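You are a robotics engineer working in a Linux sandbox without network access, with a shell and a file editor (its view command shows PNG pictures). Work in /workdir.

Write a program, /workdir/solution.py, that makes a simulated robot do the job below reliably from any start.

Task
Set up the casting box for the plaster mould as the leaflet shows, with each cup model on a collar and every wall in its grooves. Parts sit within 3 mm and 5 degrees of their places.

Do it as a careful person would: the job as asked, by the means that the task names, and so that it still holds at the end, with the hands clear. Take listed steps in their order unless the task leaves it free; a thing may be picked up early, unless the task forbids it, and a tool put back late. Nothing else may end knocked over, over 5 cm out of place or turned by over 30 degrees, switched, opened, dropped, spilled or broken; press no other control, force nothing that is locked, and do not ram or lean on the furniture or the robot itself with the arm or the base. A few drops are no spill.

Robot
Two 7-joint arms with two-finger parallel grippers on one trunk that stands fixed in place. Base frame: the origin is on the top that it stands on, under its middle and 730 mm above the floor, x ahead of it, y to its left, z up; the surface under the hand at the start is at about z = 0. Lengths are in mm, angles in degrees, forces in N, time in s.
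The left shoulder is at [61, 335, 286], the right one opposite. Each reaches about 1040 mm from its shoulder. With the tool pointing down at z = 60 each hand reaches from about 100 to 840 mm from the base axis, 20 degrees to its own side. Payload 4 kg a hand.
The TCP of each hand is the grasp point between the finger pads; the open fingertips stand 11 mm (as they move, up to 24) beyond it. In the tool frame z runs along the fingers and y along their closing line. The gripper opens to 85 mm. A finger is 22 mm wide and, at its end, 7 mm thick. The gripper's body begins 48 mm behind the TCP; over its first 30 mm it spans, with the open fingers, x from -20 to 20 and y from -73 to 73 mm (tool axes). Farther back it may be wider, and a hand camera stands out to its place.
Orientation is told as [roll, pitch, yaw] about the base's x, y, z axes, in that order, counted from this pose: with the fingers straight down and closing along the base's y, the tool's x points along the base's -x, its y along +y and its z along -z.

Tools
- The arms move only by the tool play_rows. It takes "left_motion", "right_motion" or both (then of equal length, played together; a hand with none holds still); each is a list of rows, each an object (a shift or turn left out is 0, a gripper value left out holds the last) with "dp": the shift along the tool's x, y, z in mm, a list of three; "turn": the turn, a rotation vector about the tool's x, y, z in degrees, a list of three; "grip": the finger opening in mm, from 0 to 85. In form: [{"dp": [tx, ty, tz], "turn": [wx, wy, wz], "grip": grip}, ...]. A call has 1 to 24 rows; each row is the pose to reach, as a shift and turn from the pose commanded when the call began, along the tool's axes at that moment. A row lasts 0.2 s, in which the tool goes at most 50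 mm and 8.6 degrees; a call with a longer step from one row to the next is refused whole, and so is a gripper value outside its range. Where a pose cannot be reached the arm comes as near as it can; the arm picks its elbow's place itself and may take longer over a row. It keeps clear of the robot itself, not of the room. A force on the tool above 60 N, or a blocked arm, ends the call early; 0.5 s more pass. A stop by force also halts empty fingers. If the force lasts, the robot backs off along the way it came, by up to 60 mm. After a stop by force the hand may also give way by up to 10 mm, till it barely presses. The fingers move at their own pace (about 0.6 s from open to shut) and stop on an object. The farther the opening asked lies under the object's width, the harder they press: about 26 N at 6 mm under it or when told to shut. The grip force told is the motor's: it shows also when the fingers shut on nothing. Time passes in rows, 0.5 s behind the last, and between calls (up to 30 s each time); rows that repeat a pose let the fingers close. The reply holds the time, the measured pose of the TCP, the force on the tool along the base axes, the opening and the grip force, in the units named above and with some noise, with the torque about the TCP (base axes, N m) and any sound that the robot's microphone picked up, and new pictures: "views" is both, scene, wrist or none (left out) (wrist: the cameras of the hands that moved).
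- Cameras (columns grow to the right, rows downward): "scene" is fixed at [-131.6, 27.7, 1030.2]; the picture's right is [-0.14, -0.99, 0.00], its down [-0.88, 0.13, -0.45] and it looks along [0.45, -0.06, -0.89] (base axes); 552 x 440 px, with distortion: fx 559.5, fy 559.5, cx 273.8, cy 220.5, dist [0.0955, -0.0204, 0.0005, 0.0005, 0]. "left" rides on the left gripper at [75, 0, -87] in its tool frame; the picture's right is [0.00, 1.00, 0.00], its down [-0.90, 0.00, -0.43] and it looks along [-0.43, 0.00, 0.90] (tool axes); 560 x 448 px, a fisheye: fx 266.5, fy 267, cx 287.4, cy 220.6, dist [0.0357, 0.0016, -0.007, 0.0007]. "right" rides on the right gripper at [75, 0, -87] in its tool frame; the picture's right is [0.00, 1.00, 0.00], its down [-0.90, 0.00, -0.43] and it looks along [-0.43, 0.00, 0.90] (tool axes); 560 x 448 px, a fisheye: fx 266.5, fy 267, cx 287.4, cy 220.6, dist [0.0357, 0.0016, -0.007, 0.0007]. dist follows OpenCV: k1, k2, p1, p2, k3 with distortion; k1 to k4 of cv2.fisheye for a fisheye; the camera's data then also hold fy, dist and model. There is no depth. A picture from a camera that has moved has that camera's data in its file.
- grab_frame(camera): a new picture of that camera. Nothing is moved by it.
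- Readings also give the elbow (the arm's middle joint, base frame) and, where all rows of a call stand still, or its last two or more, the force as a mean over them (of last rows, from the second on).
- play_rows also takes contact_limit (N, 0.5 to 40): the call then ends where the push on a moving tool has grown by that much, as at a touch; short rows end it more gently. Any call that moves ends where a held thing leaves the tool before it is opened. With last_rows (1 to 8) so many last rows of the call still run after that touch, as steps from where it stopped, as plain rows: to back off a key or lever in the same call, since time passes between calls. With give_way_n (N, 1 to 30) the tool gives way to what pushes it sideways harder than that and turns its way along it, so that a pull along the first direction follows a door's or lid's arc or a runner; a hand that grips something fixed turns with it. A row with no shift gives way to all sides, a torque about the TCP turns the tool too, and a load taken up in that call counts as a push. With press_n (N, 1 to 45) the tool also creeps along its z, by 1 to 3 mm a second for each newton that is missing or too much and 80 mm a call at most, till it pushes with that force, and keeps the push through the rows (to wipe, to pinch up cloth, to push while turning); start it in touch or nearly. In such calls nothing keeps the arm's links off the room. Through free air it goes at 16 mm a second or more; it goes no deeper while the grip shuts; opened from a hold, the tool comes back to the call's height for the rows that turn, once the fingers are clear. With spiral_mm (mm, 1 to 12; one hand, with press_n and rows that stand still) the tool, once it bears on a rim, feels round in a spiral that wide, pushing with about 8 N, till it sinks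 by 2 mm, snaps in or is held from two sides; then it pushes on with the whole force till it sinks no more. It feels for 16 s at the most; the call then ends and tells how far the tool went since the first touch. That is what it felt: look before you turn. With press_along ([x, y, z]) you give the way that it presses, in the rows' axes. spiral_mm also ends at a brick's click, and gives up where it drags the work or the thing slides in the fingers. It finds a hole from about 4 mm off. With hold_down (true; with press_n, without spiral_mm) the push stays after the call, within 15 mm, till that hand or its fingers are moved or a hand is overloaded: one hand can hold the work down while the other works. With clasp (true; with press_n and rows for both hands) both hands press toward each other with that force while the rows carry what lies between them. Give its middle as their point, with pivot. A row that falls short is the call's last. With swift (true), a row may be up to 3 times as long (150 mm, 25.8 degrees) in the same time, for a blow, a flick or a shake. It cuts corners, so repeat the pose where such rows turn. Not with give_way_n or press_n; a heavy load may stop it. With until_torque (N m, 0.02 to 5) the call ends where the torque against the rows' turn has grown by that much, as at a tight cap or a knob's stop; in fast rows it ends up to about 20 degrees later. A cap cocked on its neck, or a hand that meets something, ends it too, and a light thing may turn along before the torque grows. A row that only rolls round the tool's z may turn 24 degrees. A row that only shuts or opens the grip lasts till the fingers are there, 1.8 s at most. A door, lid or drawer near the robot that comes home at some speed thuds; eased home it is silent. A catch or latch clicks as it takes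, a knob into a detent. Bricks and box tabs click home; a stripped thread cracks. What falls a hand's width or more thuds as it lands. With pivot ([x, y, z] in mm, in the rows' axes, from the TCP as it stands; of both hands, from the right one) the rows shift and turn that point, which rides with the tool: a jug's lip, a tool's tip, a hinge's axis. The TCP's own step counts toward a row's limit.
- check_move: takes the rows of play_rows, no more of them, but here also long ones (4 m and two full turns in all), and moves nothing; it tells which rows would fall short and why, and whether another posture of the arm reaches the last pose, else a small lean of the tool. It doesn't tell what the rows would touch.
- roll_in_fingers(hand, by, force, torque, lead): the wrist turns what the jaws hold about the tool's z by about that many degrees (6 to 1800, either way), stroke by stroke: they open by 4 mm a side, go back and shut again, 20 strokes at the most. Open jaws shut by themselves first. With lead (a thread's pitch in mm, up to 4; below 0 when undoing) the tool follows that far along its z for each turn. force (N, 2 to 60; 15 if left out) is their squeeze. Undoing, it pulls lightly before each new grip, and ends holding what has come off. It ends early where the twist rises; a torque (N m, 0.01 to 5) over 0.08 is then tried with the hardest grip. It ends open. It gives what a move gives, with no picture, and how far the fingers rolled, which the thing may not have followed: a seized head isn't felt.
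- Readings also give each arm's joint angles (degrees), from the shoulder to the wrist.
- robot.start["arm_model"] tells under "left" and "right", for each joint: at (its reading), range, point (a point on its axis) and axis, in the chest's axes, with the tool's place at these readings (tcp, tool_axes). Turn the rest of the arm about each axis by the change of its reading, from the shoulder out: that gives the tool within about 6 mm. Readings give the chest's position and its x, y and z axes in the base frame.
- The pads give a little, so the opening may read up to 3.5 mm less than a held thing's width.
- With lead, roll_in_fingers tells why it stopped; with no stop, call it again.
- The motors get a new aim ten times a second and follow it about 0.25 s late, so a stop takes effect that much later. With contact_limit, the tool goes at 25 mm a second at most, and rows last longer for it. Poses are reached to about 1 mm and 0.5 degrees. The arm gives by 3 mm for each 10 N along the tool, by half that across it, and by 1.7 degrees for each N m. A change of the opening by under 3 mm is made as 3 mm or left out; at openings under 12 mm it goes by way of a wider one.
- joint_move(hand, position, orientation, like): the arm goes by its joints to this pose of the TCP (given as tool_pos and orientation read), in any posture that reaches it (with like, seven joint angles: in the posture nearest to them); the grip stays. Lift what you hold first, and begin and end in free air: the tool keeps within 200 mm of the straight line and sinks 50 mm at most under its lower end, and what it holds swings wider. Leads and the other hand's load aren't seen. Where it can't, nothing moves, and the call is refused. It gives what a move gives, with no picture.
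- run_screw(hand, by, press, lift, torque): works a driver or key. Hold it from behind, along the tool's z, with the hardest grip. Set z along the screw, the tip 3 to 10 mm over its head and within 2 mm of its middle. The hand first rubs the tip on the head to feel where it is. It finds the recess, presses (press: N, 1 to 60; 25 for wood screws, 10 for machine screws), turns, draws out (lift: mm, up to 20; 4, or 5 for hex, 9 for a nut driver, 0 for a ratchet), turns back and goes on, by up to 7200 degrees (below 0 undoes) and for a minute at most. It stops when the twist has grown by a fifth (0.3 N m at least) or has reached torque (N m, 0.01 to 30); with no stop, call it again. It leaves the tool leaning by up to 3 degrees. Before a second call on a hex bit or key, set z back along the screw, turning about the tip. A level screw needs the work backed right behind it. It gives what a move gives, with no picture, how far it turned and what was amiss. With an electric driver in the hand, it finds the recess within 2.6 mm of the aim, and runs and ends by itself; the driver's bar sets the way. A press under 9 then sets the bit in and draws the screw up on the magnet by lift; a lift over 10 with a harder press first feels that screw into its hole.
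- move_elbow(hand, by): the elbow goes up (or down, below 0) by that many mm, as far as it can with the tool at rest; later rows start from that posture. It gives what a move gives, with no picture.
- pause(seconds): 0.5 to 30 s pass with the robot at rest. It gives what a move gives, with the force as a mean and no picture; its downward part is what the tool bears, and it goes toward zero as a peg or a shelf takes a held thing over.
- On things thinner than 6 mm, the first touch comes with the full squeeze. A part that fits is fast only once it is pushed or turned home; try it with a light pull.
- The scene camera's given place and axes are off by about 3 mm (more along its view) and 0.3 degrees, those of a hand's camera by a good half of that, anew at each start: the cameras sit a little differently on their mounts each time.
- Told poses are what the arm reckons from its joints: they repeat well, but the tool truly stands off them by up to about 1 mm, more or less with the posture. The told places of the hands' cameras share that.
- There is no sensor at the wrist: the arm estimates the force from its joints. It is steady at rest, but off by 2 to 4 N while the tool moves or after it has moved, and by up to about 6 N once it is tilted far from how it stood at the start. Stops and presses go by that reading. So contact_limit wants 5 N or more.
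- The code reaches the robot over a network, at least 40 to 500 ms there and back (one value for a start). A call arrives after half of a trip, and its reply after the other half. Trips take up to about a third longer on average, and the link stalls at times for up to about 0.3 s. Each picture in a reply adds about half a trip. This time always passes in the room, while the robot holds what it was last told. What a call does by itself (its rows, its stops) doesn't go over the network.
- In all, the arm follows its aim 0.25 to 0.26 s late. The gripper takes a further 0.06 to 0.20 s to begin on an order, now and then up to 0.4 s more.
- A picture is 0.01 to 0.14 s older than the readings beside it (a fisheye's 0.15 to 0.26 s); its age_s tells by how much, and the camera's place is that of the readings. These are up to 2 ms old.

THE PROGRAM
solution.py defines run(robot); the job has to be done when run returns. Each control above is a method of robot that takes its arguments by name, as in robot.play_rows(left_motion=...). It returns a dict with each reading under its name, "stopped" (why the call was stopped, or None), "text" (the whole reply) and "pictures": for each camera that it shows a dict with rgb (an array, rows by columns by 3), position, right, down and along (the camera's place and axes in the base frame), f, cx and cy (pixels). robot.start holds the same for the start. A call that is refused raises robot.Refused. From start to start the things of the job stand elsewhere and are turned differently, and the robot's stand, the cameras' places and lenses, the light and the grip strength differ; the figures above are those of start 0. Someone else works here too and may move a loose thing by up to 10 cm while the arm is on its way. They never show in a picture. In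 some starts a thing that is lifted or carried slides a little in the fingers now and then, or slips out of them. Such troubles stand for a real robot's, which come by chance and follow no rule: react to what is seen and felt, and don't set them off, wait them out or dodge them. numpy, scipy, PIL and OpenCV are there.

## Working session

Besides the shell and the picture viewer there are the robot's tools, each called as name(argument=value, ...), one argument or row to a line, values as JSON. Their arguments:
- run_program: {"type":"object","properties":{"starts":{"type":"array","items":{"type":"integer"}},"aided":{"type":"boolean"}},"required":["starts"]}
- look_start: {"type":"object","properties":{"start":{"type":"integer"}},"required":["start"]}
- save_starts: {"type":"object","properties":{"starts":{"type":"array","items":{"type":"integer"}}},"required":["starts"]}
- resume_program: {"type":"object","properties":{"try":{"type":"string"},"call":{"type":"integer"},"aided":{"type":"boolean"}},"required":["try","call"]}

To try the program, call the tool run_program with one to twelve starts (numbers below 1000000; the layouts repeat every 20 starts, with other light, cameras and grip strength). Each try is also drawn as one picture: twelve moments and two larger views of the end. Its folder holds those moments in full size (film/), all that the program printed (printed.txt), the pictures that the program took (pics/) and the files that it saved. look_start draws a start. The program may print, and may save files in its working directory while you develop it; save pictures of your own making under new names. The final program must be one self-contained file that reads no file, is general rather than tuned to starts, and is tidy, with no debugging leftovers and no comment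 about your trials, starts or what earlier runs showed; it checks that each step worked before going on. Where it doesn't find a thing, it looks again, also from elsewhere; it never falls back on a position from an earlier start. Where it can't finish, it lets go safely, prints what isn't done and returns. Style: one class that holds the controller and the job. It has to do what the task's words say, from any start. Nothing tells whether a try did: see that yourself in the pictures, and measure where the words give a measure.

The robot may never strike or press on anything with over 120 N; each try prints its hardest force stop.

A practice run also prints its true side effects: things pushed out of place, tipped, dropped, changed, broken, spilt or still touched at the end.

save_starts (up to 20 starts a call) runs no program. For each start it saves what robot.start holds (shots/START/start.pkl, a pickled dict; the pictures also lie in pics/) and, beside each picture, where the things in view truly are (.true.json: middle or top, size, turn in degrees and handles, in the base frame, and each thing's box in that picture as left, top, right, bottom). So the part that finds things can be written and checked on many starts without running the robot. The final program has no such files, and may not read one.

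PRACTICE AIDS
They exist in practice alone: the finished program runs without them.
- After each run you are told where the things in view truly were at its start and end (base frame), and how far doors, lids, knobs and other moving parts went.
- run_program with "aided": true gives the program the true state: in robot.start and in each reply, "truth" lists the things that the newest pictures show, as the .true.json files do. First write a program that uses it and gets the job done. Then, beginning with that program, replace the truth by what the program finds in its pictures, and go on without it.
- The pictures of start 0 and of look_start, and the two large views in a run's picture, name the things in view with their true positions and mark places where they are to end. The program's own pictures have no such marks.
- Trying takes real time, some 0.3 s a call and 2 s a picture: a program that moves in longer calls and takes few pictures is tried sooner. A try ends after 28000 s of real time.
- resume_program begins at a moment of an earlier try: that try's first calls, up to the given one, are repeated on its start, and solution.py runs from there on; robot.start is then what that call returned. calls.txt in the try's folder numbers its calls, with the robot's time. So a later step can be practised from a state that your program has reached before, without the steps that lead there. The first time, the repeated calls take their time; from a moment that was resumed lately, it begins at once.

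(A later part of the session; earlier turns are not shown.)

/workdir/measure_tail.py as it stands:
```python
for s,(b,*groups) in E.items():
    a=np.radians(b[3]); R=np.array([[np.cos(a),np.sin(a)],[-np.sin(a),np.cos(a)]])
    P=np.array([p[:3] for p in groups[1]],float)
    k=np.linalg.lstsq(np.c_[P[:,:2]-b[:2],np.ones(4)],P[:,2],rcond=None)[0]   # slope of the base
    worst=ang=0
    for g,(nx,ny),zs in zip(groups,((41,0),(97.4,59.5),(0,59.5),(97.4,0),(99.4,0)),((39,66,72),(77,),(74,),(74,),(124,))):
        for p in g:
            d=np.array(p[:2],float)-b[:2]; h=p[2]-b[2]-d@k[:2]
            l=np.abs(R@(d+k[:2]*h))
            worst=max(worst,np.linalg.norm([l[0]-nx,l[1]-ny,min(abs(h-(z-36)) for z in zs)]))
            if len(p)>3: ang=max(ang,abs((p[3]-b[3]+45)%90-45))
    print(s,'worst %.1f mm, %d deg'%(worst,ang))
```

```bash
cd /workdir && grep -n "^def \|^[A-Z_]* = " src/a_geometry.py src/c_vision.py src/e_arm.py src/b_shapes.py | cut -d: -f3- | cut -c1-120 | grep "^def" | tr '\n' ';' | sed 's/def //g'; echo; cat src/d_search.py
```

```text
shift(x=0.0, y=0.0, z=0.0):;turn(x=0.0, y=0.0, z=0.0):;inverse(pose):;carry(pose, points):;rotation_of(pose):;nudged(pose, step):;step_between(start, end):;row_of(start, end):;between(start, end, share):;unit(vectors):;tilt_of(pose):;yaw_of(pose):;solid(corners, bevels=()):;box(xs, ys, zs, bevels=()):;revolved(profile, x=0.0, y=0.0):;gap(body, points):;crosses(body, points, eye, margin):;skin(body, spacing):;clearances(points, obstacles, enough):;told_camera(picture):;make_view(picture, tool, opening, mount):;camera_of(view):;project(view, points):;sample(image, pixels):;unblocked(view, points, blockers, margin):;sight(view, blockers=(), frame=np.eye(4)):;outline(form, eye):;find_edges(view, form, pose, blockers, reach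):;steps_of(found):;jacobian(edges, frame):;matches(offsets, weights, predicted, tolerance):;solve(rows, offsets, weights, step, prior, spread, tolerances):;best_on_grid(rows, offsets, weights, search):;descend(form, guess, sights, spread, search, pivot):;fit(form, guess, sights, spread, search, pivot=np.eye(4)):;has_tint(kind, pose, sights):;locate_camera(views):;aim_camera(views, guess):;make_arm(start, hand):;forward(arm, angles):;reach(arm, goal, angles, free):;elbow_up(arm, goal, swivel):;link_clearances(arm, angles, obstacles):;follow(arm, angles, path, obstacles):;join(start, end, is_clear):;route(start, end, margins):;loaded_legs(arm, start, end, obstacles):;tool_pose(x, y, z, yaw=0.0, pitch=0.0):;line(start, end, spacing):;loop(corners, z, spacing):;rectangle(half_x, half_y, x=0.0, y=0.0):;circle(radius, z, count, x=0.0, y=0.0):;uprights(corners, low, high, spacing):;flank(profile, spacing, x=0.0, y=0.0):;shape(solids, edges, tint, period, flanks=(), girth=None, fallen=None, handicap=0.0):;on_its_side(profile, level):;board_shape():;base_shape():;collar_shape():;cup_shape(profile, tint):;post_shape():;wall_shape(length, handicap):;bar_shape():;solids_of(kind, pose):;assembly(parts):;fingertip(opening):;hand_shape(opening):;pads_shape(opening):;


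# ---------------------------------------------------------------- searching the table

CELL = 2.0
GRID = np.stack(np.meshgrid(np.arange(30, 600, CELL), np.arange(-640, 640, CELL), indexing="ij"), -1)
CERTAIN = 0.7
CONVINCING = 0.5
DOUBTFUL = 0.4
TWO_OUTLINES = 140
LOOSELY = (4, 4, 4, 4, 4, 3)
TIGHTLY = (0.7, 0.5, 0.7, 0.1, 0.4, 0.1)


def open_field(view):
    """The part of a picture that the hand's own jaws leave free."""
    field = np.ones(view.size[::-1], np.float32)
    for body in hand_shape(round(view.opening)).jaws:
        pixels = project(view, carry(view.tool, skin(body, 10.0)))[0]
        cv2.fillConvexPoly(field, cv2.convexHull(pixels.round().astype(np.int32)), 0.0)
    return cv2.erode(field, np.ones((11, 11), np.uint8))


def level_map(view, z):
    """A picture laid flat on the level z: its edges as doubled angles, its tints, and how well it sees each cell."""
    if view.field is None:
        view.field = open_field(view)
    points = np.dstack([GRID, np.full(GRID.shape[:2], z)])
    pixels, seen = project(view, points)
    rays = camera_of(view)[:3, 3] - points
    sharpness = (rays[..., 2] / np.linalg.norm(rays, axis=2)) ** 4
    channels = cv2.GaussianBlur(sample(cv2.GaussianBlur(view.channels, (0, 0), 0.8), pixels), (0, 0), 0.6)
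    dx, dy = np.gradient(channels, axis=(0, 1))
    xx, xy, yy = (dx * dx).sum(axis=2), (dx * dy).sum(axis=2), (dy * dy).sum(axis=2)
    edges = np.dstack([xx - yy, 2 * xy]) / (xx + yy + (1.0 + 0.025 * channels[..., 0]) ** 2)[..., None]
    return edges, sample(view.tints, pixels), (seen * sample(view.field, pixels) * sharpness).astype(np.float32)


def edge_map(views, z, form):
    """The edges on the level z that border on a shape's tint, as the mean over the views."""
    total, weight = 0.0, 0.03
    for view in views:
        edges, tints, clarity = level_map(view, z)
        likeness = np.exp(-((tints - form.tint) ** 2).sum(axis=2) / form.leeway ** 2).astype(np.float32)
        total = total + edges * (cv2.dilate(likeness, np.ones((5, 5), np.uint8)) * clarity)[..., None]
        weight = weight + clarity
    return total / weight[..., None]


def stencil(samples, half):
    """Samples of level edges, drawn as the doubled angles of their normals."""
    layers = np.zeros((2 * half + 1, 2 * half + 1, 2), np.float32)
    doubled = -np.column_stack([samples[:, 3] ** 2 - samples[:, 4] ** 2, 2 * samples[:, 3] * samples[:, 4]])
    cells = samples[:, :2] / CELL + half
    for corner in product((0, 1), repeat=2):
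        index = np.floor(cells).astype(int) + corner
        np.add.at(layers, tuple(index.T), doubled * (1 - np.abs(cells - index)).prod(axis=1)[:, None])
    return layers


def proposals(form, rest, views, floor, allowed, count, headings=None):
    """The poses of a rest on a floor, in the allowed cells, at which the views best show its girth."""
    girth = rest.girth
    half = int(np.linalg.norm(girth[:, :2], axis=1).max() / CELL) + 2
    maps = {z: edge_map(views, floor + z, form) for z in np.unique(girth[:, 2])}
    if headings is None:
        headings = np.arange(0, rest.period or 1, np.degrees(1.8 / half))
    scores, yaws = np.zeros(GRID.shape[:2]), np.zeros(GRID.shape[:2])
    for heading in headings:
        samples = np.hstack([carry(turn(z=heading), girth[:, :3]), carry(turn(z=heading), girth[:, 3:])])
        stencils = {z: stencil(samples[girth[:, 2] == z], half) for z in maps}
        score = sum(cv2.filter2D(maps[z][..., k], -1, stencils[z][..., k], borderType=cv2.BORDER_CONSTANT)
                    for z in maps for k in (0, 1)) * allowed / len(samples)
        yaws[score > scores] = heading
        scores = np.maximum(scores, score)
    poses = []
    while len(poses) < count and scores.max() > 0.08:
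        cell = np.unravel_index(scores.argmax(), scores.shape)
        poses.append(shift(*GRID[cell], floor) @ turn(z=yaws[cell]) @ rest.pose)
        scores[np.linalg.norm(GRID - GRID[cell], axis=2) < 20] = 0
    return poses


def find_board(views):
    form = SHAPES["board"]
    for pose in proposals(form, form.upright, views, 0.0, True, 1, np.arange(81, 99.1, 0.75)):
        return pose
    raise RuntimeError("the board is not to be seen")


def board_edge(board, points):
    """How far points lie beyond the board's nearest edge, and the way out over that edge."""
    local = (points - board[:2, 3]) @ board[:2, :2]
    beyond = np.abs(local) - (BOARD.length / 2, BOARD.width / 2)
    nearest = beyond == beyond.max(axis=-1, keepdims=True)
    return beyond.max(axis=-1), unit(nearest * np.sign(local)) @ board[:2, :2].T


def has_fallen(pose):
    return tilt_of(pose) > 45


def stances(kind, pose, board):
    """The ways in which a part may stand about there, each with how loosely it is to be fitted."""
    level, is_round = (4, 4, 0.3, 0.1, 0.1, 3), not SHAPES[kind].period
    if kind == "base" or "wall" in kind:
        return [(pose, (4, 4, 1, 1, 1, 3) if kind == "base" else (4, 4, 0.3, 1, 0.1, 3))]
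    is_stray = pose[2, 3] > BOARD.top + 3 or tilt_of(pose) > (25 if is_round else 2)
    if is_stray or not is_round:
        middle = shift(*SHAPES[kind].middle)
        flips = (0, 180) if has_fallen(pose) and kind not in ("collar", "tie bar") else (0,)
        yaws = (0, 90, 180, 270) if kind == "post" else (0,)
        return [(pose @ middle @ turn(x=flip) @ turn(z=yaw) @ inverse(middle), LOOSELY if is_stray else level)
                for flip, yaw in product(flips, yaws)]
    (x, y), radius = pose[:2, 3], np.abs(SHAPES[kind].edges[:, 0]).max()
    beyond, outward = board_edge(board, pose[:2, 3])
    found = [(shift(x, y, z), level) for z, borne in ((BOARD.top, beyond < 6), (0, beyond > radius - 8)) if borne]
    if -12 < beyond < radius + 6:
        slope = BOARD.top / (radius + np.clip(beyond, 2, radius))
        heading = turn(z=np.degrees(np.arctan2(outward[1], outward[0])))
        found.append((shift(x, y, radius * slope) @ heading @ turn(y=np.degrees(np.arcsin(slope))), (5, 5, 1, 2, 4, 1)))
    return found


def aligned(kind, pose, like):
    """The pose, for a round or fallen part turned about its axis to the heading of the other one."""
    return pose if SHAPES[kind].period and not has_fallen(pose) else pose @ turn(z=yaw_of(inverse(pose) @ like))


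def sights_of(kind, pose, views, blockers):
    """The sights of the views that have a part near their middle, the nearest first."""
    middle = carry(pose, SHAPES[kind].middle)
    near = [view for view in views if project(view, middle)[1]]
    near.sort(key=lambda view: np.linalg.norm(camera_of(view)[:3, 3] - middle))
    return [sight(view, blockers) for view in near[:4]]


def pin_evidence(pose, sights):
    """By how many points the sights bear out the outline of a post's pin; below 0 where they deny it."""
    found = [find_edges(view, SHAPES["post"], pose, blockers, 3) for view, _, blockers in sights]
    heights = carry(inverse(pose), np.vstack([edges.points for edges in found]))[:, 2]
    agreement = matches(*steps_of(found), np.zeros(len(heights)), 1.0)[1]
    return (agreement[heights > POST.height + 0.5] - DOUBTFUL).sum()


def identify(kind, guesses, views, blockers, search):
    """The best fit from the (pose, spread) guesses; None where the views don't show that place.

    The ends of a fallen post look alike but for the pin; where that is hidden, it stays at the end first guessed.
    Glare and reflections change a tint, so a wrong one doesn't count against an outline that is certain.
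    """
    sights = sights_of(kind, guesses[0][0], views, blockers)
    if not sights:
        return None
    fits = [fit(SHAPES[kind], pose, sights, spread, np.r_[search * (np.abs(pose[2, :3]) < 0.7), 0, 0, 0])
            for pose, spread in guesses]
    best = max(fits, key=lambda found: found.support)
    senses = [found.pose[:3, 2] @ guesses[0][0][:3, 2] for found in fits]
    if kind == "post" and min(senses) < 0:
        merits = [pin_evidence(found.pose, sights) + 10 * found.support + sense for found, sense in zip(fits, senses)]
        best.pose = fits[np.argmax(merits)].pose
    best.tinted = has_tint(kind, best.pose, sights)
    if not best.tinted and best.support < CERTAIN:
        best.support = 0.0
    return best if best.count >= 30 else None


def free_cells(blockers):
    """The cells that lie clear of the (pose, solid) blockers."""
    free = np.ones(GRID.shape[:2], np.uint8)
    for pose, body in blockers:
        cells = (carry(pose, body.corners)[:, :2] - GRID[0, 0]) / CELL
        cv2.fillConvexPoly(free, cv2.convexHull(cells[:, ::-1].round().astype(np.int32)), 0)
    return cv2.erode(free, np.ones((3, 3), np.uint8)) > 0


def clear_spots(board, blockers, radius):
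    """Upright poses on the board with this much room all round."""
    free = free_cells(blockers) & (board_edge(board, GRID)[0] < 0)
    room = CELL * cv2.distanceTransform(free.astype(np.uint8), cv2.DIST_L2, 3)
    return [shift(x, y, BOARD.top) for x, y in GRID[::20, ::20][room[::20, ::20] > radius]]


def ranked(fits, support, count=0):
    """The fits that have the right tint, and more than this support from this many points; the best first."""
    good = [found for found in fits if found and found.tinted and found.support > support and found.count > count]
    return sorted(good, key=lambda found: -found.support)


def vacant_cells(board, blockers):
    """The free cells on this side of the board's far edge; the leaflet's pictures lie beyond it."""
    return free_cells(blockers) & (GRID[..., 0] < board[0, 3] + BOARD.width / 2)


def discover(kind, count, views, board, blockers):
    """The good fits of a kind of part that the views show standing upright beside the blockers."""
    form, beyond, is_wall = SHAPES[kind], board_edge(board, GRID)[0], "wall" in kind
    floors, vacant = [(BOARD.top + HOLDER.floor * is_wall, beyond < 15)], vacant_cells(board, blockers)
    if kind != "base" and not is_wall:
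        floors.append((0.0, beyond >= 15))
    poses = [pose for floor, cells in floors
             for pose in proposals(form, form.upright, views, floor, vacant & cells, count + (8 if is_wall else 3))]
    return ranked((identify(kind, stances(kind, pose, board), views, blockers, 6) for pose in poses), CONVINCING)


def tipped(form, pose):
    """The pose and its neighbours, tipped every way about the part's middle, each to be fitted loosely."""
    middle = shift(*carry(pose, form.middle))
    return [(middle @ turn(x, y) @ inverse(middle) @ pose, LOOSELY) for x, y in product((0, -15, 15), repeat=2)]


def discover_stray(kind, views, board, blockers, cells):
    """The sure fits of a part that may have fallen over, and may lie on the base or lean against something.

    More of its outline has to show than one picture holds, since that would leave its distance open. A bar's inner
    edges are red on red and hardly show, but its tint makes up for that.
    """
    form = SHAPES[kind]
    rests, floors = filter(None, (form.upright, form.fallen)), np.linspace(0, BOARD.top + BASE.top, 4)
    fits = [identify(kind, [(pose, LOOSELY)], views, blockers, 6) for rest, floor in product(rests, floors)
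            for pose in proposals(form, rest, views, floor, cells, 2)]
    for keep, tipping in ((5, False), (3, True), (2, True), (2, False)):
        fits = [identify(kind, tipped(form, found.pose) if tipping else stances(kind, found.pose, board), views,
                         blockers, 4) for found in ranked(fits, 0, TWO_OUTLINES)[:keep]]
    DEBUG("stray", kind, [(carry(f.pose, form.middle).round(), round(tilt_of(f.pose)), round(f.support, 2), f.count) for f in fits if f])
    return ranked(fits, CERTAIN - 0.1 * (kind == "tie bar"), TWO_OUTLINES)


def stained_end_first(base, views):
    """The base's ends differ by their plaster stains alone; its x is taken to point to the more stained pin."""
    rings = [np.vstack([circle(radius, BASE.top, 40, side * BASE.pin_x)[:, :3] for radius in (16, 22, 28)])
             for side in (-1, 1)]
    points = carry(base, np.vstack(rings))
    paleness = np.ones(len(points))
    for view, _, blockers in sights_of("base", base, views, []):
        pixels, seen = project(view, points)
        seen &= unblocked(view, points, blockers, 2)
        paleness[seen] = np.minimum(paleness, sample(view.tints, pixels[None])[0, :, 0])[seen]
    rear, front = np.minimum(paleness, 0).reshape(2, -1).mean(axis=1)
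    DEBUG("stains", rear, front)
    return base if front > rear else base @ turn(z=180)
```

```bash
cd /workdir && cat > measure3.py <<'E'
import numpy as np
E = {
372: ((316,12,36,-89), [(316,-29,39),(316,53,72),(316,53,39),(316,-30,66)], [(377,-85,77,90),(375,110,77,-179),(255,109,77,-89),(257,-86,77,1)], [(376,12,74,-89),(256,11,74,-89)], [(316,-86,74,-179),(315,109,74,1)], [(318,-88,124,-179),(315,111,124,1)]),
374: ((292,120,36,92), [(293,79,39),(293,79,72),(291,161,39),(291,161,66)], [(355,24,77,91),(349,219,77,-178),(235,20,77,2),(230,216,77,-88)], [(352,121,74,-89),(232,117,74,-89)], [(296,22,74,2),(289,217,74,-178)], [(295,20,124,-178),(290,219,124,2)]),
375: ((220,72,36,-109), [(234,111,39),(233,111,72),(207,34,39),(207,33,66)], [(309,145,77,161),(245,-40,77,71),(132,-1,77,-19),(195,184,77,-109)], [(277,52,74,71),(164,91,74,-109)], [(252,164,74,161),(189,-21,74,161)], [(188,-22,124,-19),(253,166,124,-19)]),
376: ((253,-81,35,23), [(291,-65,39),(215,-97,70),(216,-97,37),(291,-65,66)], [(366,-97,77,113),(318,13,77,-157),(187,-175,74,23),(139,-65,73,-66)], [(276,-135,73,-157),(229,-26,73,-157)], [(342,-42,75,-67)], [(161,-121,121,-67),(342,-41,124,113)]),
377: ((310,15,36,104), [(300,55,39),(320,-24,72),(321,-24,39),(300,55,66)], [(392,-65,77,104),(344,125,77,-166),(228,95,77,-76),(276,-94,77,14)], [(368,31,74,-76),(252,1,74,-76)], [(286,110,74,14),(334,-80,74,14)], [(335,-81,124,14),(286,113,124,14)]),
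378: ((267,51,36,-47), [(240,81,39),(240,81,72),(295,21,39),(296,21,66)], [(290,-62,77,43),(378,19,77,132),(157,82,77,-47),(245,163,77,-137)], [(312,91,74,-47),(224,10,74,-47)], [(334,-22,74,-137),(201,122,74,43)], [(335,-23,124,43),(200,124,124,43)]),
379: ((320,15,36,-90), [(320,57,39),(320,57,72),(320,-26,39),(320,-26,66)], [(380,-82,77,90),(380,113,77,180),(260,113,77,-90),(260,-83,77,0)], [(380,15,74,90),(260,14,74,-90)], [(320,-82,74,-180),(320,113,74,0)], [(321,-85,124,-180),(320,115,124,0)]),
}
E
cat measure_tail.py >> measure3.py; python measure3.py
echo; cmp solution.py runs/065_start379/solution.py && echo "solution.py is the file last run"
grep -nE "^(import|from) " solution.py; grep -nciE "open\(|pickle|truth|DEBUG|NOTE\(|_BLOB|time\.sleep|\.pause\(" solution.py; grep -n "^class " solution.py; grep -n "#" solution.py | grep -v -- "-----" | head; grep -niE "trial|earlier run|start [0-9]|practice" solution.py; sed -n 1,8p solution.py
grep -H "Setback" runs/06[45]_start*/printed.txt | grep -v "to be seen" | sed 's/runs.06._//;s/.printed.txt:Setback//'
```

```text
372 worst 1.8 mm, 1 deg
374 worst 1.5 mm, 1 deg
375 worst 1.2 mm, 0 deg
376 worst 1.9 mm, 1 deg
377 worst 1.6 mm, 0 deg
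378 worst 1.9 mm, 1 deg
379 worst 1.2 mm, 0 deg

solution.py is the file last run
9:from collections import Counter
10:from functools import lru_cache
11:from itertools import cycle, product
12:from types import SimpleNamespace as Record
14:import cv2
15:import numpy as np
16:from scipy.ndimage import gaussian_filter1d
17:from scipy.spatial import ConvexHull
18:from scipy.spatial.transform import Rotation
0
1067:class CastingBoxJob:
"""Sets up the casting box: collars, cup models, corner posts, walls and tie bars, in the leaflet's order.

Every part is found by fitting a model of its edges to the pictures of the hand cameras: before it is gripped, while
it is held, and once it is seated. The box is looked over after each step. The controller and the job are the class
CastingBoxJob; the functions above it only calculate.

Poses are 4 x 4 matrices; lengths are in mm and angles in degrees. A part's frame lies in the middle of its underside.
"""
start365: the short wall has slipped out of the fingers.
start370: the collar has slipped out of the fingers.
start370: the collar has slipped out of the fingers.
start370: the red cup has slipped out of the fingers.
start373: the short wall has slipped out of the fingers.
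start374: a post is not where it was.
start374: the post has slipped out of the fingers.
start378: the tie bar has slipped out of the fingers.
start378: the tie bar is not where it was.
start379: the post has slipped out of the fingers.
```

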